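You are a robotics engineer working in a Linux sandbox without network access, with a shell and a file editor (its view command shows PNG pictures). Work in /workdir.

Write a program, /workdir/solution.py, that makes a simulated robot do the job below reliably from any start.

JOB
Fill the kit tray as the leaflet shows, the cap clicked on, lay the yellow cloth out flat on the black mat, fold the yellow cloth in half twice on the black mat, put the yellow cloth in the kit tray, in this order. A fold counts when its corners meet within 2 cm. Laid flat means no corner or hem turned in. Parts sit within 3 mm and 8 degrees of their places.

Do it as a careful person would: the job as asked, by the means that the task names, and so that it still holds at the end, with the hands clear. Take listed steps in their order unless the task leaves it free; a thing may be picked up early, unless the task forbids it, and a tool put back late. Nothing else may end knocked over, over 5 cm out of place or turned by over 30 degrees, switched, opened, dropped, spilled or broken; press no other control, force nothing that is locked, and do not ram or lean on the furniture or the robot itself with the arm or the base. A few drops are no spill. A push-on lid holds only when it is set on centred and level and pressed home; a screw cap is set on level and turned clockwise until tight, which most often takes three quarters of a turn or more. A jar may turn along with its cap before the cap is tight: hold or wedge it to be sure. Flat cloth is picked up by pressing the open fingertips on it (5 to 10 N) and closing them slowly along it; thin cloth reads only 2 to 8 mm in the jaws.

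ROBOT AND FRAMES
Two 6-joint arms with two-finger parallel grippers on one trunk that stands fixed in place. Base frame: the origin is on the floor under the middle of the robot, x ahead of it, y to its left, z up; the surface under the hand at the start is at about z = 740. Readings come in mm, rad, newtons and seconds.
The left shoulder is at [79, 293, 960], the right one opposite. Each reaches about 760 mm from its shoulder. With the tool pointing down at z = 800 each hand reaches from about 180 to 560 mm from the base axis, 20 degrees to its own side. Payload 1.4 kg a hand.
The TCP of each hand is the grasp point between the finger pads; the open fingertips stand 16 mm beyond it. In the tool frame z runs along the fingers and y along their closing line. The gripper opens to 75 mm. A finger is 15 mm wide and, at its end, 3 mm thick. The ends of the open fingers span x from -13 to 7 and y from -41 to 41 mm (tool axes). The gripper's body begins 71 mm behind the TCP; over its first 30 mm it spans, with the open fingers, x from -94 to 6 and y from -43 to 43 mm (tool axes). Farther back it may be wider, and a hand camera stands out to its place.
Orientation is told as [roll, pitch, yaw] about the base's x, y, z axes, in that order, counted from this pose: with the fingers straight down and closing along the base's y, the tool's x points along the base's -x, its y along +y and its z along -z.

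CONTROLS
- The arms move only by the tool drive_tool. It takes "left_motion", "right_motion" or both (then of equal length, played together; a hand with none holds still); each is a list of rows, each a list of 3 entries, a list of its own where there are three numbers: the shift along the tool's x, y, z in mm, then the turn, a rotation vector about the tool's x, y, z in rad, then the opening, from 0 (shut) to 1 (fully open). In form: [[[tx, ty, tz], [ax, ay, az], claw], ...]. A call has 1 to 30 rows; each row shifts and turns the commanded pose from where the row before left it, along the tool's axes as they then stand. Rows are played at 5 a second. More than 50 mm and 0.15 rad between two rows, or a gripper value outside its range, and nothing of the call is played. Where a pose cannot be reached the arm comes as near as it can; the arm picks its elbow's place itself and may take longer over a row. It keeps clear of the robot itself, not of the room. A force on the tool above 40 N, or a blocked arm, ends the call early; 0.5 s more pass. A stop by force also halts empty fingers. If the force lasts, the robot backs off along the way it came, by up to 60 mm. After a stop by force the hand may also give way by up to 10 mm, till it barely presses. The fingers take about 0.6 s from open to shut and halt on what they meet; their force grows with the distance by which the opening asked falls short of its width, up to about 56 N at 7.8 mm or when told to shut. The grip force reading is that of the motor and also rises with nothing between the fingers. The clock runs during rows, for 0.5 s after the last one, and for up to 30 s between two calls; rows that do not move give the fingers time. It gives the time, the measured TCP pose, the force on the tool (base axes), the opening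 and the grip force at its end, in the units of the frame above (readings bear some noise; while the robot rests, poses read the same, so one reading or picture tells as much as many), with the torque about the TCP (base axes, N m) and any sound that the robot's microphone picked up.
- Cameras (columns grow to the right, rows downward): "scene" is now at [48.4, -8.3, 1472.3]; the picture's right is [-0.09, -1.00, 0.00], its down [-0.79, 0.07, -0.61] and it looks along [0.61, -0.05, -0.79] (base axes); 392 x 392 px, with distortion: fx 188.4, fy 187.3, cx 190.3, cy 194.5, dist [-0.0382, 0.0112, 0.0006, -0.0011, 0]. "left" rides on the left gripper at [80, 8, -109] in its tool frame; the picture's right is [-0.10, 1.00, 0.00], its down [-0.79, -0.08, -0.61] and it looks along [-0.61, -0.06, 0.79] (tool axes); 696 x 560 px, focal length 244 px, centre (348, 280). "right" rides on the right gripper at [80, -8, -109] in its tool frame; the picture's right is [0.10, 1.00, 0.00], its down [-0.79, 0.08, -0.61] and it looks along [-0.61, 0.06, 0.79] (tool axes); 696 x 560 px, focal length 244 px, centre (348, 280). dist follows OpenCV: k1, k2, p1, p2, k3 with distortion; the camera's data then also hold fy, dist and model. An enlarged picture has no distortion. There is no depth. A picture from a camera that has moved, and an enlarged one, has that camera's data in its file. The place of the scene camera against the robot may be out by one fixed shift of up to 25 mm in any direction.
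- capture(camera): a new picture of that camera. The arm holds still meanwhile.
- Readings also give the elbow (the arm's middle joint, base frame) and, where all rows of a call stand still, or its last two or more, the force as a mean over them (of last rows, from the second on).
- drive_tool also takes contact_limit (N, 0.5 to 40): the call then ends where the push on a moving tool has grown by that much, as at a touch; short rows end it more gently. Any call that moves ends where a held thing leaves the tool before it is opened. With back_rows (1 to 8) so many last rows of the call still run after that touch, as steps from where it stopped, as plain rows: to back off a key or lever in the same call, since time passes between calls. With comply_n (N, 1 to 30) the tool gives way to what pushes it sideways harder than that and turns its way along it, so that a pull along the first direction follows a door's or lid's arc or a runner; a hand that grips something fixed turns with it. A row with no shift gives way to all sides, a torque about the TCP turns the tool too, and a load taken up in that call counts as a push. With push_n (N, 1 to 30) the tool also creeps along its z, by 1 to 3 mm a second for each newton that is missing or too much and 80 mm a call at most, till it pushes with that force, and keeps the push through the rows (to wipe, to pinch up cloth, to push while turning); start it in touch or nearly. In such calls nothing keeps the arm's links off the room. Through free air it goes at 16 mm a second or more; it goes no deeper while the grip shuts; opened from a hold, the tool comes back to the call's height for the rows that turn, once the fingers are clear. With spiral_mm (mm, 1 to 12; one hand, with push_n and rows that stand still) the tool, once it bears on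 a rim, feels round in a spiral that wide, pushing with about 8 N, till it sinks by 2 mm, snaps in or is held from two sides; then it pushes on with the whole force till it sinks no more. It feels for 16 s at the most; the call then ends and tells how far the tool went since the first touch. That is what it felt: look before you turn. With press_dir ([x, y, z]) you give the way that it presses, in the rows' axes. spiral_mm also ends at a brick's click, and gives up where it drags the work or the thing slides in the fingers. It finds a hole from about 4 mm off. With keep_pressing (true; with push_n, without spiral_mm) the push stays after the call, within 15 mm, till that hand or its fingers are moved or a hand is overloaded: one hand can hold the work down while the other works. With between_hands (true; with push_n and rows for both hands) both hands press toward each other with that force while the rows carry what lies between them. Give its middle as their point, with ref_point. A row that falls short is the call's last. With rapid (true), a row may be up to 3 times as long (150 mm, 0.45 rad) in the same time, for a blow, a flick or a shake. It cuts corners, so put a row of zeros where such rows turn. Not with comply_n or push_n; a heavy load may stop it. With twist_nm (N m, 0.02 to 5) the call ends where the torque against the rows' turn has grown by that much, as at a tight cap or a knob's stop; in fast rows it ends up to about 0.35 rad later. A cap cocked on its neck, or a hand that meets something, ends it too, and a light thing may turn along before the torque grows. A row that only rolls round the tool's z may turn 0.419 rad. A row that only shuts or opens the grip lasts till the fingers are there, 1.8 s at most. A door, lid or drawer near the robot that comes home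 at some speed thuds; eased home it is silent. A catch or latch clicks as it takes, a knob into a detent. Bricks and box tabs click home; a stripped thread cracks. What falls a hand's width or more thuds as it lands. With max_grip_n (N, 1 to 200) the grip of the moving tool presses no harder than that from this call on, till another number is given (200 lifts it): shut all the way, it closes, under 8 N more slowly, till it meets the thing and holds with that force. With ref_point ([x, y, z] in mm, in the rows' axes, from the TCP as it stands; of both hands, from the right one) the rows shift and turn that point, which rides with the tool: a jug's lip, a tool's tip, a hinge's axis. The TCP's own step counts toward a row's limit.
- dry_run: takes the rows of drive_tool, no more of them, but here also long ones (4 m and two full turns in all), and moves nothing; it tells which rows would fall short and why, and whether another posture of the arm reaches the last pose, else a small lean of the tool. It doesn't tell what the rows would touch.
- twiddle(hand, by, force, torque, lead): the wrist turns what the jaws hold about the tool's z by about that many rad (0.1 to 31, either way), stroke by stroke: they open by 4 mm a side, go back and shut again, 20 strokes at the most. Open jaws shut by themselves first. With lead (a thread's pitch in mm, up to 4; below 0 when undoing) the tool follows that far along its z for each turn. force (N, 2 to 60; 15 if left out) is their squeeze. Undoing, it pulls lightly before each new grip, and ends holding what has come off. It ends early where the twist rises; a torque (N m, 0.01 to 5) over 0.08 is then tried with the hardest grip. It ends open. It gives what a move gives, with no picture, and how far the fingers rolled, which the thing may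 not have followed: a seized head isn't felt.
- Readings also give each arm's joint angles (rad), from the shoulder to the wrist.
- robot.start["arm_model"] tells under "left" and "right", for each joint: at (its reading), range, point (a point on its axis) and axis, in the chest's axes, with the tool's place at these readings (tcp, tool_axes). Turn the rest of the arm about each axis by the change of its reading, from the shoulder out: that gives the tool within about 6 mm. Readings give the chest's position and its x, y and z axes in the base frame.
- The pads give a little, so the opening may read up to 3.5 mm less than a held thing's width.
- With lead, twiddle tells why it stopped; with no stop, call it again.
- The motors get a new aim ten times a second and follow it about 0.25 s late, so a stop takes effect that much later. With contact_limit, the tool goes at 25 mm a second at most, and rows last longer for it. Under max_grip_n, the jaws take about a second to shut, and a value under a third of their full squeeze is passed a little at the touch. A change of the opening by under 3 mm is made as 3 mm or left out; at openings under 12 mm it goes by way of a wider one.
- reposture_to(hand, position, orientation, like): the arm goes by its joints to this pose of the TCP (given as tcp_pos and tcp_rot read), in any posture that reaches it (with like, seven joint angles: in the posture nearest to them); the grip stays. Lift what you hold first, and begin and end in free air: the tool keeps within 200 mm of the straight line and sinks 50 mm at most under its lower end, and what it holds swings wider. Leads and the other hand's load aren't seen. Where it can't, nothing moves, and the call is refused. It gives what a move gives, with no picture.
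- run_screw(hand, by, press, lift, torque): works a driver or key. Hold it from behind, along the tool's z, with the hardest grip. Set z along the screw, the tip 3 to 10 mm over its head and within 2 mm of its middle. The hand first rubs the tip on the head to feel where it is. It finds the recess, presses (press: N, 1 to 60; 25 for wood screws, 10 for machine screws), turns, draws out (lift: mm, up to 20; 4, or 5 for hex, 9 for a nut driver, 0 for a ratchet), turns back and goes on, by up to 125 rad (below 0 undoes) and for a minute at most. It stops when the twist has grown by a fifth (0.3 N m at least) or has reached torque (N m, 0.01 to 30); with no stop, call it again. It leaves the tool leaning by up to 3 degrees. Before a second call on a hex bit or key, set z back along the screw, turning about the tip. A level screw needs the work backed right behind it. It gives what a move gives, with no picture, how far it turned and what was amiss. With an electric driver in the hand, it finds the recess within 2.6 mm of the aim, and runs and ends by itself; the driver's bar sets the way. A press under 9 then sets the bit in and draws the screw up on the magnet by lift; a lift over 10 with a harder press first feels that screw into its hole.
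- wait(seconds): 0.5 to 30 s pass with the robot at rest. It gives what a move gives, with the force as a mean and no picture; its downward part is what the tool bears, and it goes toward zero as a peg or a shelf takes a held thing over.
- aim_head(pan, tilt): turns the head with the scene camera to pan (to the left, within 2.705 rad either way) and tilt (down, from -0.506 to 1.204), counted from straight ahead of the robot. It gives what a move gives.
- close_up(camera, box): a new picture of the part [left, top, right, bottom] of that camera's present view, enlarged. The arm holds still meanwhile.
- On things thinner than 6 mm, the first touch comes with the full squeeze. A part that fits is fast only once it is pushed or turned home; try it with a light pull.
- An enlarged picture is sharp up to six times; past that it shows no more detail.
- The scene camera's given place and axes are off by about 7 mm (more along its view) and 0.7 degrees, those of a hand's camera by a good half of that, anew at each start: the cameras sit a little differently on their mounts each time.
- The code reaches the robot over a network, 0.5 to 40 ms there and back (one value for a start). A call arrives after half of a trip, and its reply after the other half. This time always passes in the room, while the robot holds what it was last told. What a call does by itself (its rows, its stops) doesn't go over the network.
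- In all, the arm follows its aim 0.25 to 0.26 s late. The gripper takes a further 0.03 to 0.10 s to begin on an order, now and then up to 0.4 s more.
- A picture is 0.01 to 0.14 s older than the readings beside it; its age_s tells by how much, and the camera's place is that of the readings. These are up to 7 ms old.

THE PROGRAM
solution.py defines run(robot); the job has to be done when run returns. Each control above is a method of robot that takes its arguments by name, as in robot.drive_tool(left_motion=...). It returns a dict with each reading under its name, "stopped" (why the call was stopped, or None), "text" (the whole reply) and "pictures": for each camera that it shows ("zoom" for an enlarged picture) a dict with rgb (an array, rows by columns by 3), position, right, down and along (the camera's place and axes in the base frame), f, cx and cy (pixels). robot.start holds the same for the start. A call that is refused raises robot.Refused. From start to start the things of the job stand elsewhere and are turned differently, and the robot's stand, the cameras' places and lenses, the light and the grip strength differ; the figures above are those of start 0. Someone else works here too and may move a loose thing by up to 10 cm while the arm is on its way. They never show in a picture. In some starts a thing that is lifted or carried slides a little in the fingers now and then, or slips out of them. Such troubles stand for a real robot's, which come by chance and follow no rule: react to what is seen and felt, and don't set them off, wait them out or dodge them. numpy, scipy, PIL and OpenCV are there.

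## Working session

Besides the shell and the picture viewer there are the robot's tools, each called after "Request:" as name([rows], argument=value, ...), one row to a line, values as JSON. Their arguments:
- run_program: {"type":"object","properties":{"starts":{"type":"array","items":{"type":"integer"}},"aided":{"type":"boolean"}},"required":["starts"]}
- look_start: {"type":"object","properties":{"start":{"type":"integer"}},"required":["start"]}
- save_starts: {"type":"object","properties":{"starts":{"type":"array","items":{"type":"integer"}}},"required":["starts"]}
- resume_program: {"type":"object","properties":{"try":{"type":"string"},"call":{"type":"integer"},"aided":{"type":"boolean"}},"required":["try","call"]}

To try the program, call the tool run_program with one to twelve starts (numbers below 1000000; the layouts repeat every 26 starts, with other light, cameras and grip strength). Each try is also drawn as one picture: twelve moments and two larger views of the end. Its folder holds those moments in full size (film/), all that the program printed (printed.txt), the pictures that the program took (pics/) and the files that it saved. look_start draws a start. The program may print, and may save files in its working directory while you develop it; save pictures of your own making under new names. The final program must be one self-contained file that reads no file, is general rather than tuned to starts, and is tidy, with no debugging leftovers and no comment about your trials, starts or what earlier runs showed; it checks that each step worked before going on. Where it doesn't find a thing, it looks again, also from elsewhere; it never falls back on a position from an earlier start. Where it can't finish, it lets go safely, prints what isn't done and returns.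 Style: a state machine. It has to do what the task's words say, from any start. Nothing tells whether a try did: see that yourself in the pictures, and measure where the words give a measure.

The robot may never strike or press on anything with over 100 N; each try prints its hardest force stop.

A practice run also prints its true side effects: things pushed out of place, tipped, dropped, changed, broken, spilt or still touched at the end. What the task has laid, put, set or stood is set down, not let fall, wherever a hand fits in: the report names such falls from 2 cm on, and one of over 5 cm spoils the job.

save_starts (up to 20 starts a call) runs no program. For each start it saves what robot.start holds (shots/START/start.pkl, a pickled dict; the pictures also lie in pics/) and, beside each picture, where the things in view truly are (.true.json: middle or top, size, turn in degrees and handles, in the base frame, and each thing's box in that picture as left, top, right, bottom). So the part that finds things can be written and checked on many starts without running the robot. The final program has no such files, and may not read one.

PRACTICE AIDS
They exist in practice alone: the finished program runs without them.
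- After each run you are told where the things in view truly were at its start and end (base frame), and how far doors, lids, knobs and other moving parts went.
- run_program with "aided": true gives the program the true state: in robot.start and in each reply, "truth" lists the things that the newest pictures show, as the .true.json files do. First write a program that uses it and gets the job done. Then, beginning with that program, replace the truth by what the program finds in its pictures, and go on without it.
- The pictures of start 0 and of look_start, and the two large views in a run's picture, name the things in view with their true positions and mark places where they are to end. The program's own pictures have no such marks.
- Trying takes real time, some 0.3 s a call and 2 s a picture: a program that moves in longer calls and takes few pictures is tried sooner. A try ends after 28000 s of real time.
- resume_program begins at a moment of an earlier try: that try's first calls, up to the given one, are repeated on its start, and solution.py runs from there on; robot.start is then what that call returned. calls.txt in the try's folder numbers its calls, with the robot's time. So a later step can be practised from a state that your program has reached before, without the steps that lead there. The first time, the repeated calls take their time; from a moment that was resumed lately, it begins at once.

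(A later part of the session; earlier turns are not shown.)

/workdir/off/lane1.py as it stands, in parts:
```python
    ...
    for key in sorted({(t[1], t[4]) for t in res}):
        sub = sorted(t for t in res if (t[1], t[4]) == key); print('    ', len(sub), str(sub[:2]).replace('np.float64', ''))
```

```bash
cd /workdir && for s in 172 181 186 169; do d=runs/177_start$s; echo "== $d"; sed -n '/PARTS DONE/,$p' $d/log.txt | sed 's/np.float64//g; s/array//g; s/, /,/g' | awk '/STATE halve/{p=1} p' | grep -vE "unmoved|take (left|right)|peek|STATE flatten|^ +(truth|grab|gaps)" | cut -c1-170 | head -48; tail -3 $d/printed.txt | cut -c1-200; done
```

```text
== runs/177_start172
STATE halve 749.8 45 1298
   halve [135. 100.] [0.82 0.57] right turn -0.2
   flaps right 115.0 111.5 gap 2.1
      true flaps [[-19.0,111.0],[-21.0,-107.0]]
   flaps left 112.5 112.5 gap 2.3
      true flaps [[-19.0,108.0],[-23.0,-110.0]]
    hang [[[-21,-2,-111],[-25,5,-104]],[[18,-21,-112],[11,-10,-114]]] tip z 136
   lean [('left',(0.0),(-0.1)),('right',(0.61),(0.39))]
    laid near [-3,-2,1] [5,2,1] far [2,-1,1] [11,-10,1] tip [19,-108,16] max 263
    swivel near [-3,-2,1] [5,2,1] far [2,-1,1] [11,-10,1] tip [37,-104,5] max 263
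STATE quarter 793.4 55 1390
   pin [67. 39.] [-0.1  1. ] 46.0
    pinned near [-3,-2,1] [5,2,1] far [1,-2,1] [10,-10,1] tip [36,-104,5] max 262
MARK pinned call + 600
   nearby [ 6.5 11.8]
   slip gap 3.2 right cost 0.24 [0.7 1.1] [0.8 0.9] floor -0.3
    slip near [-2,-1,14] [4,2,3] far [1,-2,1] [10,-10,1] tip [23,-26,6] max 262
   far [ 5.  -5.8]
MARK slip call + 613
    down near [3,-6,14] [-8,3,20] far [9,-5,1] [16,-14,1] tip [-19,-29,12] max 35
    out near [14,-18,11] [-3,4,7] far [7,-4,1] [14,-13,1] tip [7,-35,55] max 28
STATE pack 831.8 55 1490
#7 call 625 area 16459 sides [125. 124. 126. 129.] diag [183. 173.] nicks [10.1  0.9  0.3  0.4] bulge 4.2
   shove None ((0.82),([-60., 84.]),-1.5,['left'])
STATE pack 865.0 64 1551
#8 call 641 area 16302 sides [124. 123. 129. 125.] diag [185. 168.] nicks [4.4 1.2 0.5 0.6] bulge 3.0
MARK pad call + 641
   pin [73. 38.] [-0.3  1. ] 46.0
   slip gap 4.2 right cost 0.32 [0.7 1.1] [0.8 0.9] floor 0.8
    slip near [11,-8,16] [13,-8,2] far [-103,2,18] [-116,-21,30] tip [34,-21,10] max 32
   over [[127,287,175],[115,284,204],[133,297,187],[123,286,188]] top 222.0 open 0.15 pairs [14,15,17,18,28,32]
   down [[186,247,12],[174,243,40],[190,260,28],[182,245,24]] top 59.0 open 0.21 pairs [13,17,18,21,26,31]
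STATE survey 931.2 65 1720
   stands spray 1189 5406 0
   stands brush 632 2689 0
   stands tube 1229 4373 0
STATE inspect 938.4 66 1726
#9 call 687 area 14567 sides [153. 157. 115.  76.] diag [145. 198.] nicks [ 0.4 32.1  1.7  0.6] bulge 8.4
   bed [[58.0,38.0],[-85.0,91.0],[-48.0,-61.0],[65.0,-39.0]] [74. 73.]
#10 call 691 area 14808 sides [153. 156. 117.  79.] diag [146. 201.] nicks [ 0.6 31.6  0.5  1.1] bulge 8.9
STATE take_out 940.0 66 1730
STATE survey 973.4 68 1813
   stands spray 1195 5452 0
   stands brush 635 2709 0
   stands tube 1236 4373 0
#11 call 713 area 13355 sides [139. 100. 101. 160.] diag [220. 116.] nicks [32.8  1.2 25.6  4.9] bulge 35.3
STATE lay_out 974.9 68 1817
TROUBLE a hand was stopped on its way: None
== runs/177_start181
STATE halve 530.5 36 983
   halve [136.  96.] [0.84 0.54] right turn -0.2
   flaps right 115.5 110.0 gap 2.1
      true flaps [[-23.0,104.0],[-20.0,-114.0]]
   flaps left 115.0 112.5 gap 2.3
      true flaps [[-25.0,105.0],[-22.0,-110.0]]
    hang [[[-16,-16,-114],[-21,0,-112]],[[13,14,-106],[11,15,-109]]] tip z 133
   lean [('left',(0.23),(-0.25)),('right',(0.82),(-0.05))]
    laid near [0,1,1] [-5,0,3] far [-3,3,12] [3,-2,13] tip [18,-107,16] max 259
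    swivel near [2,-1,1] [-4,-2,2] far [-1,2,12] [5,-2,13] tip [37,-106,6] max 259
STATE quarter 576.9 47 1096
   pin [70. 39.] [-0.  1.] 46.0
    pinned near [0,-1,1] [-5,-3,2] far [-2,2,12] [4,-1,12] tip [38,-106,6] max 260
MARK pinned call + 422
   nearby [12.   9.8]
   slip gap 2.6 right cost 0.24 [0.7 1.1] [0.8 0.9] floor 0.5
    slip near [2,0,10] [-3,0,17] far [-2,2,12] [4,-1,12] tip [24,-28,8] max 257
   far [0.8 1.5]
MARK slip call + 435
    down near [-6,5,18] [1,-2,20] far [5,0,3] [9,-2,3] tip [-28,-25,13] max 22
    out near [-1,6,7] [8,-2,5] far [5,-1,4] [10,-3,4] tip [-1,-33,53] max 14
STATE pack 618.2 48 1222
#6 call 448 area 17114 sides [133. 125. 129. 126.] diag [180. 183.] nicks [2.4 0.7 0.1 0.3] bulge 1.3
   shove None None
STATE turn_tray 625.7 56 1238
   stand 30 0.45
STATE place_tray 625.7 72 1256
   tray seen [ 6.2 -7.1] 0.57
   wall 2.6 [ 1.6 -1.5 -2.3]
STATE survey 667.8 72 1296
   stands spray 1224 5792 0
   stands brush 483 2659 0
   stands tube 959 3964 0
STATE pack 672.8 73 1301
#7 call 465 area 17102 sides [132. 125. 129. 126.] diag [180. 183.] nicks [2.4 0.6 0.2 0.3] bulge 1.3
   shove None ((2.25),([60.,42.]),2.0,['right'])
STATE pack 701.3 80 1360
#8 call 481 area 16332 sides [127. 124. 123. 126.] diag [179. 174.] nicks [2.  0.5 0.3 0.7] bulge 3.1
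   shove None ((1.48),([60.,21.]),0.0,['right'])
STATE pack 726.8 87 1402
#9 call 495 area 16353 sides [127. 125. 123. 125.] diag [179. 174.] nicks [2.  0.3 0.5 0.7] bulge 3.0
   shove None ((1.47),([60., 0.]),0.0,['right'])
STATE pack 750.7 93 1442
#10 call 509 area 16356 sides [128. 124. 122. 126.] diag [179. 174.] nicks [1.9 0.4 0.2 0.7] bulge 3.7
   shove None ((1.41),([60., 0.]),0.0,['right'])
STATE pack 773.1 100 1481
#11 call 522 area 16362 sides [128. 125. 123. 125.] diag [179. 174.] nicks [1.9 0.4 0.1 0.6] bulge 3.5
   shove None ((1.42),([60., 0.]),0.0,['right'])
== runs/177_start186
STATE halve 650.2 47 1205
   halve [ 61. 126.] [1.   0.01] left turn 0.0
   flaps left 115.5 113.5 gap 2.4
      true flaps [[-17.0,113.0],[-11.0,-109.0]]
   flaps right 109.5 101.5 gap 2.4
      true flaps [[-32.0,92.0],[-23.0,-106.0]]
    hang [[[3,10,-105],[-10,14,-112]],[[24,-10,-99],[-9,40,-92]]] tip z 135
   lean [('left',(0.65),(0.15)),('right',(0.66),(-0.1))]
    laid near [-4,3,17] [11,-8,13] far [-1,5,1] [10,-7,1] tip [17,-108,16] max 265
    swivel near [-4,4,16] [11,-8,13] far [-1,5,1] [10,-7,1] tip [40,-106,4] max 265
STATE quarter 697.9 62 1321
   pin [68. 39.] [ 0.1 -1. ] 46.0
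    pinned near [-4,3,16] [11,-9,13] far [-2,6,1] [10,-8,1] tip [40,-106,4] max 265
MARK pinned call + 483
   nearby [ 9.2 12. ]
   slip gap 2.8 left cost 0.27 [0.7 1.1] [0.6 0.9] floor -0.8
    slip near [-1,3,21] [9,2,11] far [-2,6,1] [10,-8,1] tip [25,-25,6] max 262
   far [4.  1.5]
MARK slip call + 496
    down near [10,-23,7] [-3,-5,3] far [5,5,1] [16,-10,1] tip [-21,-26,12] max 29
    out near [16,-1,1] [-6,4,3] far [6,4,1] [17,-11,1] tip [4,-36,48] max 28
STATE pack 739.9 62 1422
#9 call 509 area 16159 sides [126. 124. 118. 129.] diag [174. 177.] nicks [0.2 0.9 1.2 6. ] bulge 5.8
   shove None ((0.78),([ 20.,-63.]),0.75,['left'])
STATE pack 774.6 72 1486
#10 call 526 area 16022 sides [125. 124. 119. 124.] diag [173. 176.] nicks [0.5 0.6 0.2 5.5] bulge 5.8
MARK pad call + 526
   pin [72. 39.] [-0.1 -1. ] 46.0
   slip gap 3.1 left cost 0.28 [0.7 1.1] [0.8 0.9] floor 0.3
    slip near [6,2,16] [8,-2,16] far [-105,3,2] [-115,-27,36] tip [37,-20,10] max 46
STATE survey 828.5 73 1598
   stands spray 797 3766 0
   stands brush 426 1901 0
   stands tube 850 3059 0
STATE pack 834.0 73 1605
#11 call 565 area 15758 sides [130. 123. 115. 128.] diag [172. 178.] nicks [15.8  0.5  0.4  2.6] bulge 6.5
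#12 call 569 area 15849 sides [130. 124. 116. 128.] diag [172. 179.] nicks [15.5  0.4  0.4  2.5] bulge 6.7
STATE lay_out 835.8 74 1609
#13 call 609 area 25474 sides [250. 115. 231.  98.] diag [262. 263.] nicks [21.4 23.9  0.6  0.6] bulge 7.9
STATE lay_out 906.5 76 1801
#14 call 656 area 26139 sides [ 92. 247. 115. 257.] diag [279. 265.] nicks [ 0.1 14.6 25.6  0.7] bulge 9.3
STATE lay_out 981.6 78 1975
#15 call 696 area 27184 sides [ 97. 252. 119. 255.] diag [278. 272.] nicks [ 0.3 18.9 24.6  0.3] bulge 7.5
== runs/177_start169
STATE halve 785.2 58 1184
   halve [134. 102.] [0.81 0.58] right turn -0.2
   flaps right 114.0 106.0 gap 2.6
      true flaps [[-20.0,108.0],[-28.0,-108.0]]
   flaps left 112.0 117.0 gap 2.6
      true flaps [[-18.0,108.0],[-22.0,-108.0]]
    hang [[[-9,-7,-118],[-19,-3,-108]],[[17,0,-109],[11,1,-112]]] tip z 138
   lean [('left',(0.45),(-0.25)),('right',(0.82),(-0.05))]
    laid near [3,3,1] [-6,1,2] far [1,7,3] [6,-2,1] tip [19,-106,16] max 262
    swivel near [3,3,1] [-6,1,1] far [1,7,3] [6,-2,1] tip [39,-106,8] max 262
STATE quarter 830.7 71 1290
   pin [69. 39.] [-0.  1.] 46.0
    pinned near [3,3,1] [-5,0,1] far [1,7,3] [6,-2,1] tip [39,-106,8] max 261
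MARK pinned call + 622
   nearby [ 6.8 10.5]
   slip gap 2.6 right cost 0.18 [0.7 1.1] [0.8 0.9] floor -0.9
    slip near [4,2,5] [-3,1,13] far [1,7,3] [5,-3,1] tip [25,-29,7] max 259
   far [2.5 2. ]
MARK slip call + 635
    down near [-7,8,13] [-2,4,15] far [5,3,3] [7,-4,1] tip [-24,-25,12] max 22
    out near [-7,10,5] [10,-3,8] far [5,3,3] [7,-4,1] tip [1,-35,52] max 22
STATE pack 869.1 71 1400
#9 call 646 area 16738 sides [128. 126. 126. 127.] diag [179. 179.] nicks [5.3 0.9 0.3 0.9] bulge 3.5
   shove None ((0.75),([-60., 84.]),-1.25,['left'])
STATE pack 901.9 79 1457
#10 call 663 area 16661 sides [129. 125. 125. 123.] diag [181. 174.] nicks [2.6 0.8 0.1 0.7] bulge 4.0
MARK pad call + 663
   pin [68. 39.] [-0.1  1. ] 46.0
   slip gap 2.9 right cost 0.3 [0.7 1.1] [0.8 0.9] floor -0.4
    slip near [14,3,11] [21,9,2] far [-98,-3,30] [-56,-8,37] tip [34,-24,7] max 66
STATE survey 952.0 79 1569
   stands spray 1064 4986 0
   stands brush 593 2513 0
   stands tube 1164 4031 0
STATE pack 958.5 80 1576
#11 call 699 area 16187 sides [120. 127. 133. 119.] diag [182. 170.] nicks [0.6 1.5 1.6 4.7] bulge 2.0
MARK pad call + 699
   pin [73. 39.] [0.1 1. ] 46.0
   slip gap 2.9 right cost 0.22 [0.7 1.1] [0.8 0.9] floor 0.1
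    slip near [9,1,2] [7,-6,13] far [-68,-5,27] [-52,-11,38] tip [31,-24,6] max 70
STATE survey 1004.2 81 1700
   stands spray 1066 5032 0
   stands brush 585 2505 0
   stands tube 1168 4008 0
STATE pack 1010.5 81 1706
#12 call 734 area 16220 sides [120. 128. 132. 118.] diag [180. 172.] nicks [0.6 1.2 1.3 5.8] bulge 4.6
MARK pad call + 734
   pin [72. 39.] [0.1 1. ] 46.0
```

```bash
cd /workdir && python3 - <<'P'
import cv2, numpy as np, glob
ims=[]
for s,k in ((174,14),(161,15),(179,8),(161,12)):
    fs=sorted(glob.glob(f'runs/177_start{s}/s[0-9]*.png'))
    f=fs[min(k-1,len(fs)-1)]; print(f, cv2.imread(f).shape)
    ims.append(cv2.resize(cv2.imread(f),(480,480),interpolation=cv2.INTER_CUBIC))
cv2.imwrite('view/a.png',np.vstack([np.hstack(ims[:2]),np.hstack(ims[2:])]))
P
```

```text
runs/177_start174/s14_flatten0.98.png (392, 392, 3)
runs/177_start161/s15_flatten0.96.png (392, 392, 3)
runs/177_start179/s08_flatten0.99.png (392, 392, 3)
runs/177_start161/s12_flatten0.96.png (392, 392, 3)
```

View /workdir/view/a.png

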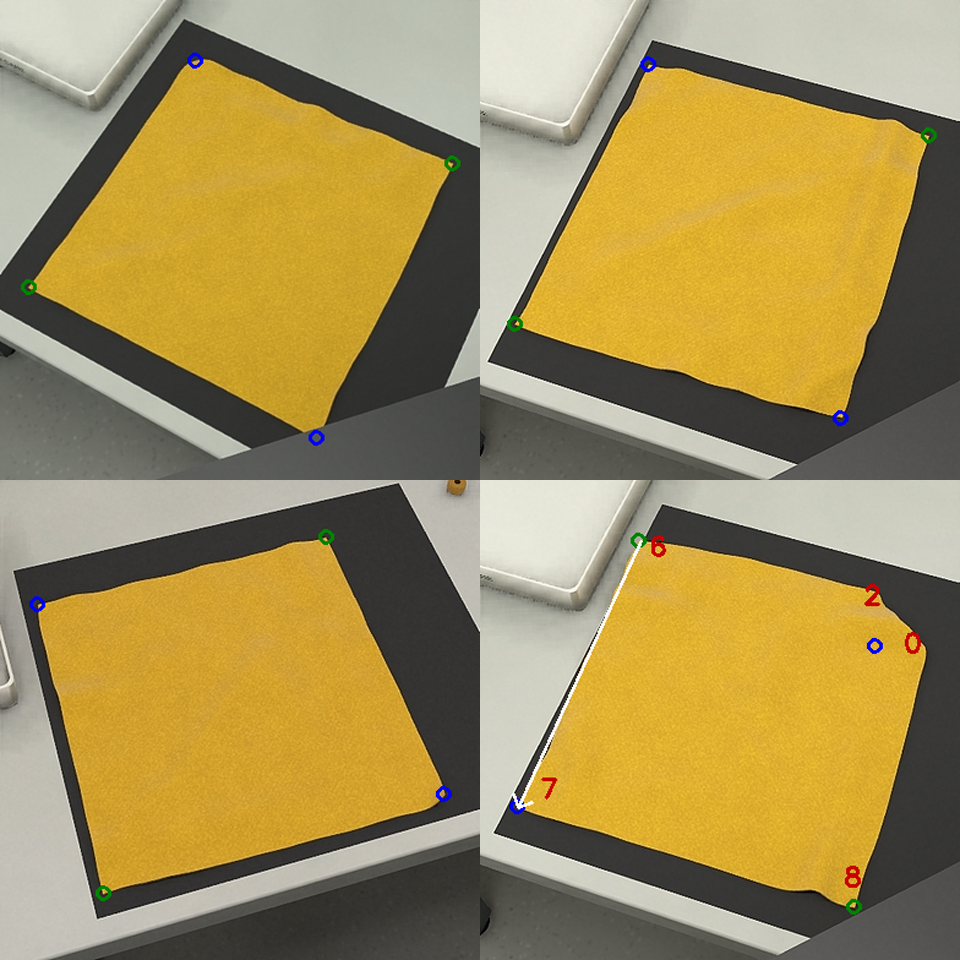

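```bash
cd /workdir && cat src/62_folding.py
```

```text
# ---------------------------------------------------------------- folding the cloth and putting it away

JAW_GAP = 28.0
PIN_GAP = 46.0
CREASE_GAP = 56.0
STRIP_HALF = np.array([63.0, 125.0])
PAD_HALF = np.array([63.0, 63.0])
STRIP_BITE = np.array([22.0, 28.0])         # the lower fingertip's aim: in from the hem, back from its loose corners
PAD_BITE = np.array([31.0, 24.0])
RIDGE = 22.0                                # how far a pinched crease lies inside the jaws
SLANT = 3.5                                 # the crease is off the middle at one end, as the inner layer creeps in the second fold


def jaw_axes(way, tilt, sense):
    """Axes of a hand whose fingers lean towards the heading way, one finger above the other."""
    return hand_axes(way + sense * np.pi / 2, tilt, way)


def jaw_tcp(xy, height, axes, gap=JAW_GAP):
    """The TCP that puts the tip of the lower finger at this place."""
    return tcp_for(at(xy, height), axes) + axes[..., 1] * np.sign(axes[..., 2:, 1]) * (gap / 2 + 3)


def jaw_tip(arm):
    position, axes = arm.pose
    return position - jaw_tcp([0, 0], -TABLE_Z, axes, arm.gap)


class Hem:
    """An open edge of folded cloth, between two of its corners: the end of the fold and the loose corners.

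    A finger that is under the fold can run along the hem and so get under all layers at the corners."""

    def __init__(self, corners, folded, loose):
        self.folded, self.loose, self.opposite = corners[folded], corners[loose], corners[(2 * loose - folded) % 4]
        self.inward = unit(corners[(2 * folded - loose) % 4] - self.folded + self.opposite - self.loose)
        self.sense = np.sign(cross2(self.inward, self.loose - self.folded))
        self.along = left_of(self.inward) * self.sense
        self.door = self.folded + self.inward * 22

    def pad(self):
        """The place of the pad that comes of turning this hem of a strip over, and the ends of the pad's hem at that fold."""
        return Frame(self.opposite - (self.along + self.inward) * PAD_HALF[0], heading(self.along)), (0, 3)[::int(self.sense)]

    def spot(self, bite):
        return self.loose + self.inward * bite[0] - self.along * bite[1]

    def way(self, angle):
        """The heading that is turned by this angle from along the hem towards the cloth."""
        return heading(self.along) - self.sense * angle


class Slip:
    """How one hand gets to grip a hem near its loose corners while the other pins the cloth down."""

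    def __init__(self, arm, hem, spot, entry, grip, cost):
        self.arm, self.hem, self.spot, self.entry, self.grip, self.cost = arm, hem, spot, entry, grip, cost
        self.pin = self.poses = self.exit = None

    def axes(self, shares):
        """The hand's axes when its angle and its tilt have gone these shares of the way from the entry to the grip."""
        angle, tilt = self.entry + (self.grip - self.entry) * shares
        return jaw_axes(self.hem.way(angle), tilt, self.hem.sense)

    def doorstep(self, depth):
        return self.hem.door + towards(self.hem.way(self.entry[0])) * depth

    def turned(self, turn, tilt, twist):
        """The hand's axes when the gripped corners have been turned over, like a page, by this angle."""
        way = self.hem.way(self.grip[0])
        bend = (np.pi / 2 - tilt) * np.cos(turn)
        return (rot_z(twist) @ rot(np.r_[left_of(self.hem.inward), 0] * turn) @ rot(np.r_[left_of(towards(way)), 0] * bend)
                @ jaw_axes(way, np.pi / 2, self.hem.sense))


class FoldHands(SpreadHands):
    """Grips the loose corners of folded cloth between the flats of the fingers, which leaves no crease."""

    SHORT, ALONG, ARC = 9.0, 3.0, 92.0
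    LAYING = ((185, 136), (172, 122), (102, 98), (42, 40), (0, 20))      # run and height; the hems meet the mat at a flat angle

    def cheapest(self, arm, axes, cost, stations, **options):
        """The index of the cheapest axes that allow the lower fingertip at each (xy, height, gap), or None."""
        good = np.all([self.rig.allows(arm, jaw_tcp(xy, height, axes, gap), axes, 0.13, 8, skim=14, **options)
                       for xy, height, gap in stations], 0) & (cost < np.inf)
        return np.flatnonzero(good)[cost[good].argmin()] if good.any() else None

    def slip_plans(self, arm, hem, bite, depths):
        """Ways for a hand to grip a hem near its loose corners, starting with its fingertip at these depths in the door."""
        angle, tilt = grid(np.arange(0.5, 1.01, 0.1), [0.9, 1.0, 1.1])
        cost = 3 * (angle - 0.7) ** 2 + 2 * (1.1 - tilt)
        spot = hem.spot(bite)
        i = self.cheapest(arm, jaw_axes(hem.way(angle), tilt, hem.sense), cost,
                          [(hem.door + towards(hem.way(angle)) * depth, height, JAW_GAP) for depth in depths for height in (0, 45)])
        if i is None:
            return
        entry, entry_cost = np.array([angle[i], tilt[i]]), cost[i]
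        angle, tilt = grid(np.arange(0.6, 1.11, 0.1), [0.7, 0.8, 0.9])
        cost = entry_cost + 2 * (angle - 0.8) ** 2 + (0.9 - tilt)
        while (i := self.cheapest(arm, jaw_axes(hem.way(angle), tilt, hem.sense), cost,
                                  [(spot, 0, JAW_GAP), (spot, 5, 3), (spot, 50, 3)])) is not None:
            plan = Slip(arm, hem, spot, entry, np.array([angle[i], tilt[i]]), cost[i])
            if self.cheapest(arm, plan.axes([1, 0])[None], np.zeros(1), [(spot, 0, JAW_GAP)]) is not None:
                yield plan
            cost = np.where(angle < angle[i], cost, np.inf)

    def plan_page(self, plan):
        """Add the poses that turn the gripped end over, like a page, on to the other end; True if there are any."""
        hem, start = plan.hem, plan.spot
        end = hem.opposite + hem.along * (self.ALONG - STRIP_BITE[1]) - hem.inward * (STRIP_BITE[0] + self.SHORT)
        tilt, twist = grid(np.arange(0.4, 0.91, 0.1), np.arange(-3, 4) * 0.1)
        cost = 0.6 * np.abs(0.8 - tilt) + 8 * twist ** 2
        way = hem.way(-plan.grip[0]) + twist
        out = end + hem.inward * 22 - towards(way) * 8
        i = self.cheapest(plan.arm, jaw_axes(way, tilt, -hem.sense), cost,
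                          [(end + hem.inward * 10, 10, 3), (end, 45, 3), (out, 10, 25), (out, 40, 25)])
        if i is None:
            return False
        plan.poses, plan.exit, plan.cost = [], [np.r_[out[i] - end, 3]], plan.cost + cost[i]
        for turn in np.linspace(0, np.pi, 11)[1:]:
            share = max(turn / np.pi, (1 - np.cos(turn)) / 2)
            axes = plan.turned(turn, plan.grip[1] if turn < np.pi / 2 else tilt[i], twist[i] * share)
            tip = at(start + (end - start) * share, 14 + self.ARC * np.sin(turn))
            plan.poses.append((tip - axes @ [-3.0, 0.0, TIP], axes))
        return self.rig.allows(plan.arm, *map(np.array, zip(*plan.poses)), 0.1, 8, skim=14).all()

    def plan_delivery(self, plan, pad, bed):
        """Add the poses that lay the gripped pad in the bed, its far corner first; True if there are any."""
        quarter, skew, twist, tilt = grid(np.arange(4), np.arange(-3, 4) * 0.1, np.arange(-2, 3) * 0.15, np.arange(0.3, 0.91, 0.15))
        cost = 3 * skew ** 2 + 3 * twist ** 2 + 0.5 * np.abs(tilt - 0.75)
        turn = bed.yaw + quarter * np.pi / 2 + skew - pad.yaw
        ahead = towards(heading(pad.xy - plan.spot) + turn)
        end = bed.xy - ahead * (norm(pad.xy - plan.spot) - 5)
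        way = plan.hem.way(plan.grip[0]) + turn + twist
        axes = jaw_axes(way, tilt, plan.hem.sense)
        path = [(end + ahead * forward, height, 3) for forward, height in ((75, 185), (75, 135), (35, 55), (0, 13))]
        leaving = [(end - towards(way) * back, height, 20) for back, height in ((0, 13), (20, 15), (44, 36))]
        i = self.cheapest(plan.arm, axes, cost, path + leaving, ignore=("bed",))
        if i is None:
            return False
        plan.poses = [(jaw_tcp(xy[i], height, axes[i], 3), axes[i]) for xy, height, _ in path]
        plan.exit, plan.cost = [np.r_[xy[i] - end[i], height - 13] for xy, height, _ in leaving[1:]], plan.cost + cost[i]
        return True

    def plan_pin(self, plan):
        """Find where and how the other hand can press the cloth down with both fingertips, near the fold; True if it can."""
        rig, hem, arm, other = self.rig, plan.hem, plan.arm, self.rig.other(plan.arm)
        stations = [(plan.doorstep(-20), 50, 0), (plan.doorstep(14), 0, 0), (plan.spot, 0, 1)]
        stations += [(hem.door + (plan.spot - hem.door) * share, 0, [1, 0]) for share in (0.4, 0.7, 1)]
        passing = [arm.balls(jaw_tcp(xy, height, plan.axes(shares)), plan.axes(shares), JAW_GAP) for xy, height, shares in stations]
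        passing = np.vstack([centres for centres, _ in passing]), np.hstack([radii for _, radii in passing])
        swing, tilt, depth, opening = grid(np.arange(-6, 7) * 0.3, np.arange(0, 0.91, 0.15), [70, 80, 90, 100], [PIN_GAP, 0])
        yaw = heading(hem.door - other.base) + swing
        axes = hand_axes(yaw, tilt)
        reach = axes[:, :2, 1] * (np.sign(axes[:, :2, 1] @ hem.along) * opening / 2)[:, None]
        spots = hem.folded + hem.inward * depth[:, None] + hem.along * 16 + reach
        cost = (depth - 70) / 60 + 0.5 * (opening == 0) + 0.1 * tilt + 0.02 * swing ** 2
        good = np.abs(depth + 2 * reach @ hem.inward - 88) < 25
        for height in (0, 62):
            good[good] = rig.allows(other, tcp_for(at(spots[good], height), axes[good]), axes[good], skim=8)
        if good.any():
            cost[good] += crowding(ball_gap(other.balls(tcp_for(at(spots[good]), axes[good]), axes[good], PIN_GAP), passing) + APART - 12)
        i = np.where(good, cost, np.inf).argmin()
        plan.pin, plan.cost = (spots[i], axes[i], opening[i]), plan.cost + cost[i] / 2
        return good[i] and cost[i] < np.inf

    def best_pinned(self, plans):
        return next((plan for plan in sorted(plans, key=lambda plan: plan.cost)[:4] if self.plan_pin(plan)), None)

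    def plan_quartering(self, arm, strip, side):
        """A hand's cheapest second fold for a strip whose loose edges lie to this side of its frame's x, or None."""
        hem = Hem(strip.world(box_corners(STRIP_HALF)), *((1, 0) if arm is self.rig.left else (2, 3))[::side])
        return self.best_pinned(filter(self.plan_page, self.slip_plans(arm, hem, STRIP_BITE, (14,))))

    def plan_packing(self, pad, corners, ends, bed):
        """The cheapest way to grip the pad by the hem with these ends and lay it in the bed, or None."""
        plans = [next(self.slip_plans(arm, Hem(corners, *ends), PAD_BITE, (-20, 14)), None) for arm in self.rig.arms]
        return self.best_pinned([plan for plan in plans if plan and self.plan_delivery(plan, pad, bed)])

    def best_place(self, frame, half, turns, worth, pace):
        """Of the places on the mat for a cloth of this half size, the best as (cost, place, plan), or None.

        worth(place, limit) gives (cost, plan) or None; a shift by pace from frame counts as a cost of 1."""
        mat, places, best = self.rig.mat, [], (3.0, None)
        for x, y, turn in zip(*grid(np.arange(-80, 81, 20), np.arange(-105, 106, 21), turns)):
            place = Frame(mat.world([x, y]), frame.yaw + turn)
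            if (np.abs(mat.local(place.world(box_corners(half)))) < MAT_HALF - 16).all():
                places.append(((norm(place.xy - frame.xy) + 100 * abs(turn)) / pace, place))
        for effort, place in sorted(places, key=lambda place: place[0]):
            if effort > best[0] - 0.1:
                break
            found = worth(place, best[0] - effort)
            if found is not None and effort + found[0] < best[0]:
                best = (effort + found[0], place, found[1])
        return best[1] and best

    def plan_shove(self, pad, ends, bed):
        """The place and the shove that bring the pad to where it can be gripped well, or None."""
        def worth(place, limit):
            plan = self.plan_packing(place, place.world(box_corners(PAD_HALF)), ends, bed)
            if plan is None or 2 * plan.cost > limit:
                return None
            turn = wrap(place.yaw - pad.yaw)
            track = np.linspace(pad.xy, place.xy, int(max(abs(turn) / 0.09, norm(place.xy - pad.xy) / 12)) + 2)
            shoves = [(shove[0], {arm: track}, shove[1]) for arm in self.rig.arms if (shove := self.shove_plan({arm: track}, turn))]
            return (2 * plan.cost, min(shoves, key=lambda shove: shove[0])[1:]) if shoves else None

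        return self.best_place(pad, PAD_HALF, np.arange(-12, 13) * 0.25, worth, 400.0)

    def plan_halving(self, corners, bed):
        """How two hands pinch the flat cloth on its middle line and lay it down doubled, or None.

        Gives the spots, the postures, the turn, the paths and the plan for the second fold."""
        left, right = self.rig.arms
        middles, options = (corners + np.roll(corners, -1, 0)) / 2, []
        for i, side, folder in itertools.product(range(4), (1, -1), self.rig.arms):
            line = unit(middles[i] - middles[i - 2])
            spots = {left: middles[i] - line * 18, right: middles[i - 2] + line * 18}
            frame, span = Frame(corners.mean(0), heading(line) - np.pi / 2), norm(spots[left] - spots[right]) / 2 - 1
            spots[folder] = spots[folder] + left_of(line) * side * SLANT
            pinch = self.plan(spots, dict.fromkeys(spots, left_of(line)), senses={folder: -folder.side})
            if pinch is None:
                continue

            def worth(place, limit):
                fold = self.plan_quartering(folder, place, side)
                if fold is None or fold.cost > limit:
                    return None
                paths = {arm: [at(place.world([side * (back + RIDGE - STRIP_HALF[0]), arm.side * span]), height)
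                               for back, height in self.LAYING] for arm in spots}
                turn = place.yaw - frame.yaw
                return fold.cost + self.carry_cost(paths, turn, trail=fold.hem.along), (spots, pinch[1], turn, paths, fold)

            self.adopt(pinch[1])
            found = self.best_place(frame, STRIP_HALF, np.arange(-6, 7) * 0.2, worth, 600.0)
            if found is not None:
                options.append((pinch[0] + found[0], found[2]))
        best = (np.inf, None)
        for cost, plan in sorted(options, key=lambda option: option[0]):
            if cost + 0.3 < best[0]:
                packing = self.plan_shove(*plan[-1].hem.pad(), bed) or (4.0,)
                best = min(best, (cost + packing[0] / 2, plan), key=lambda option: option[0])
        return best[1]

    def reaches(self, view, starts, way, steps, height):
        """How far the cloth reaches this way from each row of starting points, where the picture shows it; else nan."""
        pixels = view.project(at(starts[:, None] + way * steps[:, None], height))
        reaches = (steps[0] + (steps[1] - steps[0]) * (sample(yellowness(view.rgb), pixels) > 0.4).sum(-1))[view.sees(pixels).all(-1)]
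        return np.median(reaches) if len(reaches) > 2 else np.nan

    def lopsided(self, arm, inward, way):
        """How much farther the pinched cloth reaches this way from the fingers than the other way."""
        view, starts = self.rig.hand_view(arm), self.touch(arm) + inward * np.arange(0, 31, 5)[:, None]
        one, other = (self.reaches(view, starts, way * sense, np.arange(70, 135, 0.5), 2) for sense in (1, -1))
        log('   flaps', arm.name, one, other, 'gap', arm.gap); FLAPS(arm, inward); SNAP2(view, 'flaps_' + arm.name)
        return np.nan_to_num(one - other)

    def halve(self, spots, ways, turn, paths, fold, leeway):
        """Make the first fold, and leave one finger under its end; False if the cloth was not caught evenly."""
        rig, arm = self.rig, fold.arm
        self.approach(spots, ways, CREASE_GAP)
        inward, way = unit(spots[rig.other(arm)] - spots[arm]), rot_z(-turn)[:2, :2] @ fold.hem.along
        if not self.pinch(spots, CREASE_GAP) or max(abs(self.lopsided(arm, inward, way) - 2 * SLANT),
                                                    abs(self.lopsided(rig.other(arm), -inward, way))) > leeway:
            self.spread({hand: self.axes[hand][:2, 1] for hand in spots}, 20)
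            return False
        self.carry({hand: [self.tip(hand) + UP * 130, path[0]] for hand, path in paths.items()}, turn)
        HUNG(fold)
        self.carry({hand: path[1:] for hand, path in paths.items()}, trail=fold.hem.along)
        rig.settle(*spots)
        log('   lean', [(hand.name, (hand.goal[1][:2, 2] @ fold.hem.along).round(2), (hand.goal[1][:2, 2] @ fold.hem.inward).round(2)) for hand in spots]); REL('laid', fold)
        if not self.holds(*spots):
            return False
        tip, axes = jaw_tip(arm), arm.goal[1]
        gaps = np.linspace(3, JAW_GAP, 6)
        rig.play({arm: rig.joint_path(arm, [(jaw_tcp(tip, tip[2] - TABLE_Z, axes, gap), axes) for gap in gaps])}, {arm: gaps / FULL_GAP})
        self.holding.discard(arm)
        self.follow({arm: [(jaw_tcp(fold.doorstep(26), 6, fold.axes(0)), fold.axes(0))]}, step=12); REL('swivel', fold)
        self.withdraw(rig.other(arm))
        return True

    def skim(self, arm, stations, rows):
        """Take the lower fingertip through (xy, height, axes), a few at a time, holding it to its line.

        A fingertip that touches the mat digs in, so it is raised a little whenever it does."""
        lead, first, raised = np.zeros(3), 0, 0.0
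        while first < len(stations):
            part = stations[first:first + rows]
            path = self.rig.joint_path(arm, [(jaw_tcp(xy, height + raised, axes) + lead, axes) for xy, height, axes in part])
            if self.rig.play({arm: path}, contact_limit=16):
                lead = lead + np.clip(0.6 * (at(part[-1][0], part[-1][1] + raised) - jaw_tip(arm)), -1.5, 1.5)
                first, raised = first + rows, raised + 0.7 * (arm.force[2] > 8)
            else:
                raised += 1.0
                self.rig.shift(arm, UP * 2)
            if raised > 4:
                raise Trouble("a finger stuck on the mat")

    def pin(self, plan):
        other, (spot, axes, opening) = self.rig.other(plan.arm), plan.pin
        log('   pin', ((spot - plan.hem.folded) @ np.c_[plan.hem.inward, plan.hem.along]).round(), (axes[:2, 1] @ np.c_[plan.hem.inward, plan.hem.along]).round(1), opening)
        self.approach({other: spot}, {other: (0, axes)}, opening)
        self.hover({other: spot}, 25)
        self.rig.settle(other, within=3)
        self.hover({other: spot}, 4, step=7)
        self.slide({other: (spot, spot)}, 8, rows=2)

    def feel_floor(self, arm, xy, axes):
        """Touch the mat with the lower fingertip; gives the height at which that seems to be."""
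        touch = self.rig.joint_path(arm, [(jaw_tcp(xy, 0, axes), axes)])[0]
        self.rig.play({arm: [(arm.aim + touch) / 2, touch] + [touch + arm.give(touch, -UP * 5)] * 2})
        return jaw_tip(arm)[2] - TABLE_Z

    def enter(self, plan):
        """Slip the lower finger under the fold from outside; gives the floor's height."""
        rig, arm, axes = self.rig, plan.arm, plan.axes(0)
        outside, inside = plan.doorstep(-20), plan.doorstep(14)
        above, near = rig.joint_path(arm, [(jaw_tcp(outside, height, axes), axes) for height in (50, 12)])
        rig.swing({arm: above}, claws={arm: JAW_GAP / FULL_GAP})
        rig.play({arm: [(above + near) / 2, near]})
        rig.settle(arm)
        floor = self.feel_floor(arm, outside, axes)
        heights = floor + 2.2 + np.array([2.5, 2, 1, 0.5, 0, 0, 0, 0, 0, 0.5, 1, 1])
        self.skim(arm, [(xy, height, axes) for xy, height in zip(np.linspace(outside, inside, 12), heights)], 2)
        return floor

    def slip(self, plan, floor, thickness):
        """Run the lower finger along the hem and grip; True if the jaws hold all layers, which are at least this thick."""
        rig, arm, hem, other = self.rig, plan.arm, plan.hem, self.rig.other(plan.arm)
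        inside = jaw_tip(arm)[:2]
        drift = hem.inward * ((plan.spot - inside) @ hem.inward)
        self.skim(arm, [(inside + (plan.spot - inside - drift) * share + drift * min(3 * share, 1), floor + 3.5,
                         plan.axes([min(3 * share, 1), 0])) for share in np.linspace(0, 1, 13)[1:]], 4)
        shares = np.minimum(np.arange(8) / 5, 1)
        turns, gaps = [plan.axes([1, share]) for share in shares], JAW_GAP + (3 - JAW_GAP) * shares
        shutting = rig.joint_path(arm, [(jaw_tcp(plan.spot, floor + 4, axes, gap), axes) for axes, gap in zip(turns, gaps)])
        rig.play({arm: shutting}, {arm: (gaps - 3) / FULL_GAP})
        self.adopt({arm: (0, turns[-1])})
        self.holding.add(arm)
        log('   slip gap', arm.gap, arm.name, 'cost', round(plan.cost, 2), plan.entry.round(1), plan.grip.round(1), 'floor', round(floor, 1)); REL('slip', plan)
        if not (held := arm.gap >= thickness):
            self.slip_out(arm, [np.r_[-towards(hem.way(plan.grip[0])) * 26, 5]])
        self.hover({other: plan.pin[0]}, 6)
        for _ in range(2):
            rig.edge_away(other)
        rig.park(other)
        return held

    def slip_out(self, arm, offsets):
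        """Open the jaws and draw the lower finger out from under the cloth, by way of these offsets."""
        position, axes = arm.goal
        position = position + axes[:, 1] * np.sign(axes[2, 1]) * 8
        self.follow({arm: [(position, axes)]}, claws={arm: 20 / FULL_GAP}, step=4)
        self.holding.discard(arm)
        self.follow({arm: [(position + offset, axes) for offset in offsets]}, step=8)
        self.rig.play({arm: np.linspace(arm.aim, self.rig.raised(arm, arm.aim, 45), 6)[1:]})

    def corner_offset(self, view, corner, ways, usual):
        """How far a corner of the strip lies from where it usually does, along the two ways that lead out of the cloth there."""
        reaches = [self.reaches(view, corner - aside * np.arange(12, 33, 4)[:, None], way, np.arange(-25, 25, 0.5), 3)
                   for way, aside in (ways, ways[::-1])]
        return np.clip(np.nan_to_num(np.subtract(reaches, usual)), -12, 12)

    def far_offset(self, hem):
        """How the second fold's end has to shift for the strip as it lies; a shift along the strip counts at both its ends."""
        view, ways = self.rig.scene_view(at(hem.opposite + box_corners([60, 60]))), np.array([hem.inward, hem.along])
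        offset = self.corner_offset(view, hem.opposite, ways, [5.5, 7.0])
        log('   far', offset.round(1)); SNAP2(view, 'far')
        return (offset * [1.8, 0.5]) @ ways

    def quarter(self, plan):
        """With a finger under the strip's end, make the second fold; False if the jaws did not get both layers."""
        self.pin(plan); REL('pinned', plan); MARK('pinned', plan=plan)
        view = self.rig.hand_view(plan.arm); log('   nearby', self.corner_offset(view, plan.hem.loose, np.array([-plan.hem.inward, plan.hem.along]), [0, 0]).round(1)); SNAP2(view, 'near') #DEV
        if not self.slip(plan, self.feel_floor(plan.arm, plan.doorstep(26), plan.axes(0)), 1.9):
            return False
        offsets = np.linspace(np.zeros(3), np.r_[self.far_offset(plan.hem), 0], len(plan.poses))
        poses = [(position + offset, axes) for (position, axes), offset in zip(plan.poses, offsets)]
        reachable = self.rig.allows(plan.arm, *map(np.array, zip(*poses)), 0.03, 4, skim=14).all()
        MARK('slip', plan=plan); self.follow({plan.arm: poses if reachable else plan.poses})
        self.rig.settle(plan.arm); REL('down', plan)
        self.slip_out(plan.arm, plan.exit); REL('out', plan)
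        return True

    def deliver(self, plan):
        """Grip the pad and lay it in the bed; False if the jaws did not get all layers."""
        rig, arm = self.rig, plan.arm
        MARK('pad', plan=plan); self.pin(plan)
        if not self.slip(plan, self.enter(plan), 3.9):
            return False
        rig.shift(arm, UP * 45)
        rig.swing({arm: rig.joint_path(arm, plan.poses[:1])[0]}); CLOTH('   over')
        self.follow({arm: plan.poses[1:]}, step=12)
        rig.settle(arm); CLOTH('   down')
        self.slip_out(arm, plan.exit)
        return True
```

```bash
cd /workdir && for s in 169 172 186 178 182 175 199 189; do d=runs/177_start$s; echo "== $s"; sed -n '/MARK pad/,$p' $d/log.txt | sed 's/np.float64//g; s/array//g; s/, /,/g' | grep -E "slip gap|slip near|over|down|bed |TROUBLE" | cut -c1-130 | head -14; done; ls runs/177_start169/*.png | tr '\n' ' '
```

```text
== 169
   slip gap 2.9 right cost 0.3 [0.7 1.1] [0.8 0.9] floor -0.4
    slip near [14,3,11] [21,9,2] far [-98,-3,30] [-56,-8,37] tip [34,-24,7] max 66
   slip gap 2.9 right cost 0.22 [0.7 1.1] [0.8 0.9] floor 0.1
    slip near [9,1,2] [7,-6,13] far [-68,-5,27] [-52,-11,38] tip [31,-24,6] max 70
   slip gap 0.0 right cost 0.22 [0.7 1.1] [0.8 0.9] floor -0.0
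    slip near [33,-6,29] [62,4,37] far [-43,-2,32] [-42,-19,48] tip [32,-24,5] max 49
   slip gap 3.5 right cost 0.22 [0.7 1.1] [0.8 0.9] floor -0.1
    slip near [8,3,7] [33,3,24] far [-63,3,7] [-52,-2,27] tip [35,-22,12] max 67
   slip gap 3.8 right cost 0.33 [0.7 1.1] [0.7 0.9] floor 0.4
    slip near [8,-10,10] [11,-9,21] far [-61,-1,8] [-57,-3,31] tip [33,-22,11] max 63
   slip gap 5.8 right cost 0.32 [0.6 1.1] [0.7 0.9] floor 0.1
    slip near [-1,-8,3] [2,-10,18] far [-63,-1,8] [-61,-5,32] tip [32,-23,9] max 67
   over [[120,324,173],[113,337,194],[120,269,181],[122,272,198]] top 228.0 open 0.15 pairs [17,26,55,57,65,69]
   down [[182,296,7],[174,313,24],[167,242,21],[185,244,31]] top 63.0 open 0.2 pairs [20,25,57,58,70,71]
== 172
   slip gap 4.2 right cost 0.32 [0.7 1.1] [0.8 0.9] floor 0.8
    slip near [11,-8,16] [13,-8,2] far [-103,2,18] [-116,-21,30] tip [34,-21,10] max 32
   over [[127,287,175],[115,284,204],[133,297,187],[123,286,188]] top 222.0 open 0.15 pairs [14,15,17,18,28,32]
   down [[186,247,12],[174,243,40],[190,260,28],[182,245,24]] top 59.0 open 0.21 pairs [13,17,18,21,26,31]
   bed [[58.0,38.0],[-85.0,91.0],[-48.0,-61.0],[65.0,-39.0]] [74. 73.]
TROUBLE a hand was stopped on its way: None
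TROUBLE the left hand cannot reach [399. -74. 767.]
== 186
   slip gap 3.1 left cost 0.28 [0.7 1.1] [0.8 0.9] floor 0.3
    slip near [6,2,16] [8,-2,16] far [-105,3,2] [-115,-27,36] tip [37,-20,10] max 46
== 178
   slip gap 5.2 right cost 0.2 [0.6 1.1] [0.8 0.9] floor -0.2
    slip near [5,-3,10] [5,-5,13] far [-124,-8,17] [-125,-23,28] tip [35,-26,7] max 27
   over [[116,284,189],[103,283,201],[120,282,182],[119,282,185]] top 221.0 open 0.14 pairs [3,5,8,18,23,26]
   down [[176,241,27],[163,239,40],[180,239,21],[178,239,24]] top 59.0 open 0.23 pairs [4,4,7,18,22,25]
   bed [[57.0,64.0],[-70.0,68.0],[-62.0,-56.0],[58.0,-58.0]] [69. 70.]
== 182
   slip gap 4.2 right cost 0.35 [0.6 1.1] [0.6 0.9] floor -0.1
    slip near [17,-5,13] [21,0,3] far [-121,7,6] [-107,-3,16] tip [36,-25,9] max 20
   over [[133,281,160],[125,280,172],[128,299,174],[124,280,158]] top 213.0 open 0.15 pairs [9,14,14,19,23,25]
   down [[189,236,8],[181,234,18],[183,252,19],[181,234,8]] top 58.0 open 0.23 pairs [8,10,13,18,20,21]
   bed [[68.0,69.0],[-60.0,67.0],[-51.0,-51.0],[75.0,-53.0]] [79. 70.]
== 175
   slip gap 4.3 left cost 0.35 [0.7 1.1] [0.8 0.9] floor 0.4
    slip near [5,-10,25] [13,-4,16] far [-119,-5,3] [-128,-16,32] tip [36,-21,12] max 32
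   over [[52,343,206],[48,349,213],[66,344,187],[60,344,195]] top 232.0 open 0.14 pairs [10,10,14,22,24,32]
   down [[61,272,33],[57,276,40],[73,272,12],[69,272,23]] top 58.0 open 0.21 pairs [9,12,13,21,24,32]
   bed [[37.0,64.0],[-62.0,52.0],[-68.0,-64.0],[64.0,-41.0]] [74. 66.]
== 199
   slip gap 4.1 left cost 0.21 [0.6 1.1] [0.8 0.9] floor -0.6
    slip near [9,-2,13] [9,-7,18] far [-120,-4,17] [-123,-17,26] tip [36,-23,7] max 20
   over [[119,282,188],[117,278,191],[117,281,186],[116,271,200]] top 225.0 open 0.15 pairs [3,5,6,11,17,17]
   down [[72,338,25],[70,334,28],[70,337,23],[68,326,37]] top 61.0 open 0.22 pairs [3,5,6,12,17,18]
   bed [[74.0,31.0],[-56.0,54.0],[-59.0,-69.0],[56.0,-84.0]] [77. 81.]
== 189
   slip gap 4.5 right cost 0.25 [0.7 1.1] [0.8 0.9] floor -0.1
    slip near [8,-2,12] [13,-1,8] far [-126,-14,22] [-129,-20,27] tip [35,-24,8] max 28
   over [[106,285,199],[122,285,178],[121,281,182],[111,285,194]] top 219.0 open 0.14 pairs [6,7,16,19,23,26]
   down [[165,234,35],[180,235,13],[179,230,18],[169,234,30]] top 55.0 open 0.23 pairs [6,7,16,20,22,27]
   bed [[64.0,63.0],[-62.0,70.0],[-54.0,-42.0],[64.0,-63.0]] [67. 73.]
runs/177_start169/f01_flaps_right.png runs/177_start169/f02_flaps_left.png runs/177_start169/f03_near.png runs/177_start169/f04_far.png runs/177_start169/film.png runs/177_start169/p02.png runs/177_start169/s01_flatten0.29.png runs/177_start169/s02_flatten0.91.png runs/177_start169/s03_flatten0.99.png runs/177_start169/s04_flatten0.99.png runs/177_start169/s05_flatten0.99.png runs/177_start169/s06_flatten0.99.png runs/177_start169/s07_flatten0.99.png runs/177_start169/s08_flatten0.99.png runs/177_start169/s09_pack0.27.png runs/177_start169/s10_pack0.27.png runs/177_start169/s11_pack0.26.png runs/177_start169/s12_pack0.26.png runs/177_start169/s13_pack0.26.png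 runs/177_start169/s14_pack0.26.png runs/177_start169/s15_pack0.25.png runs/177_start169/s16_inspect0.26.png 
```

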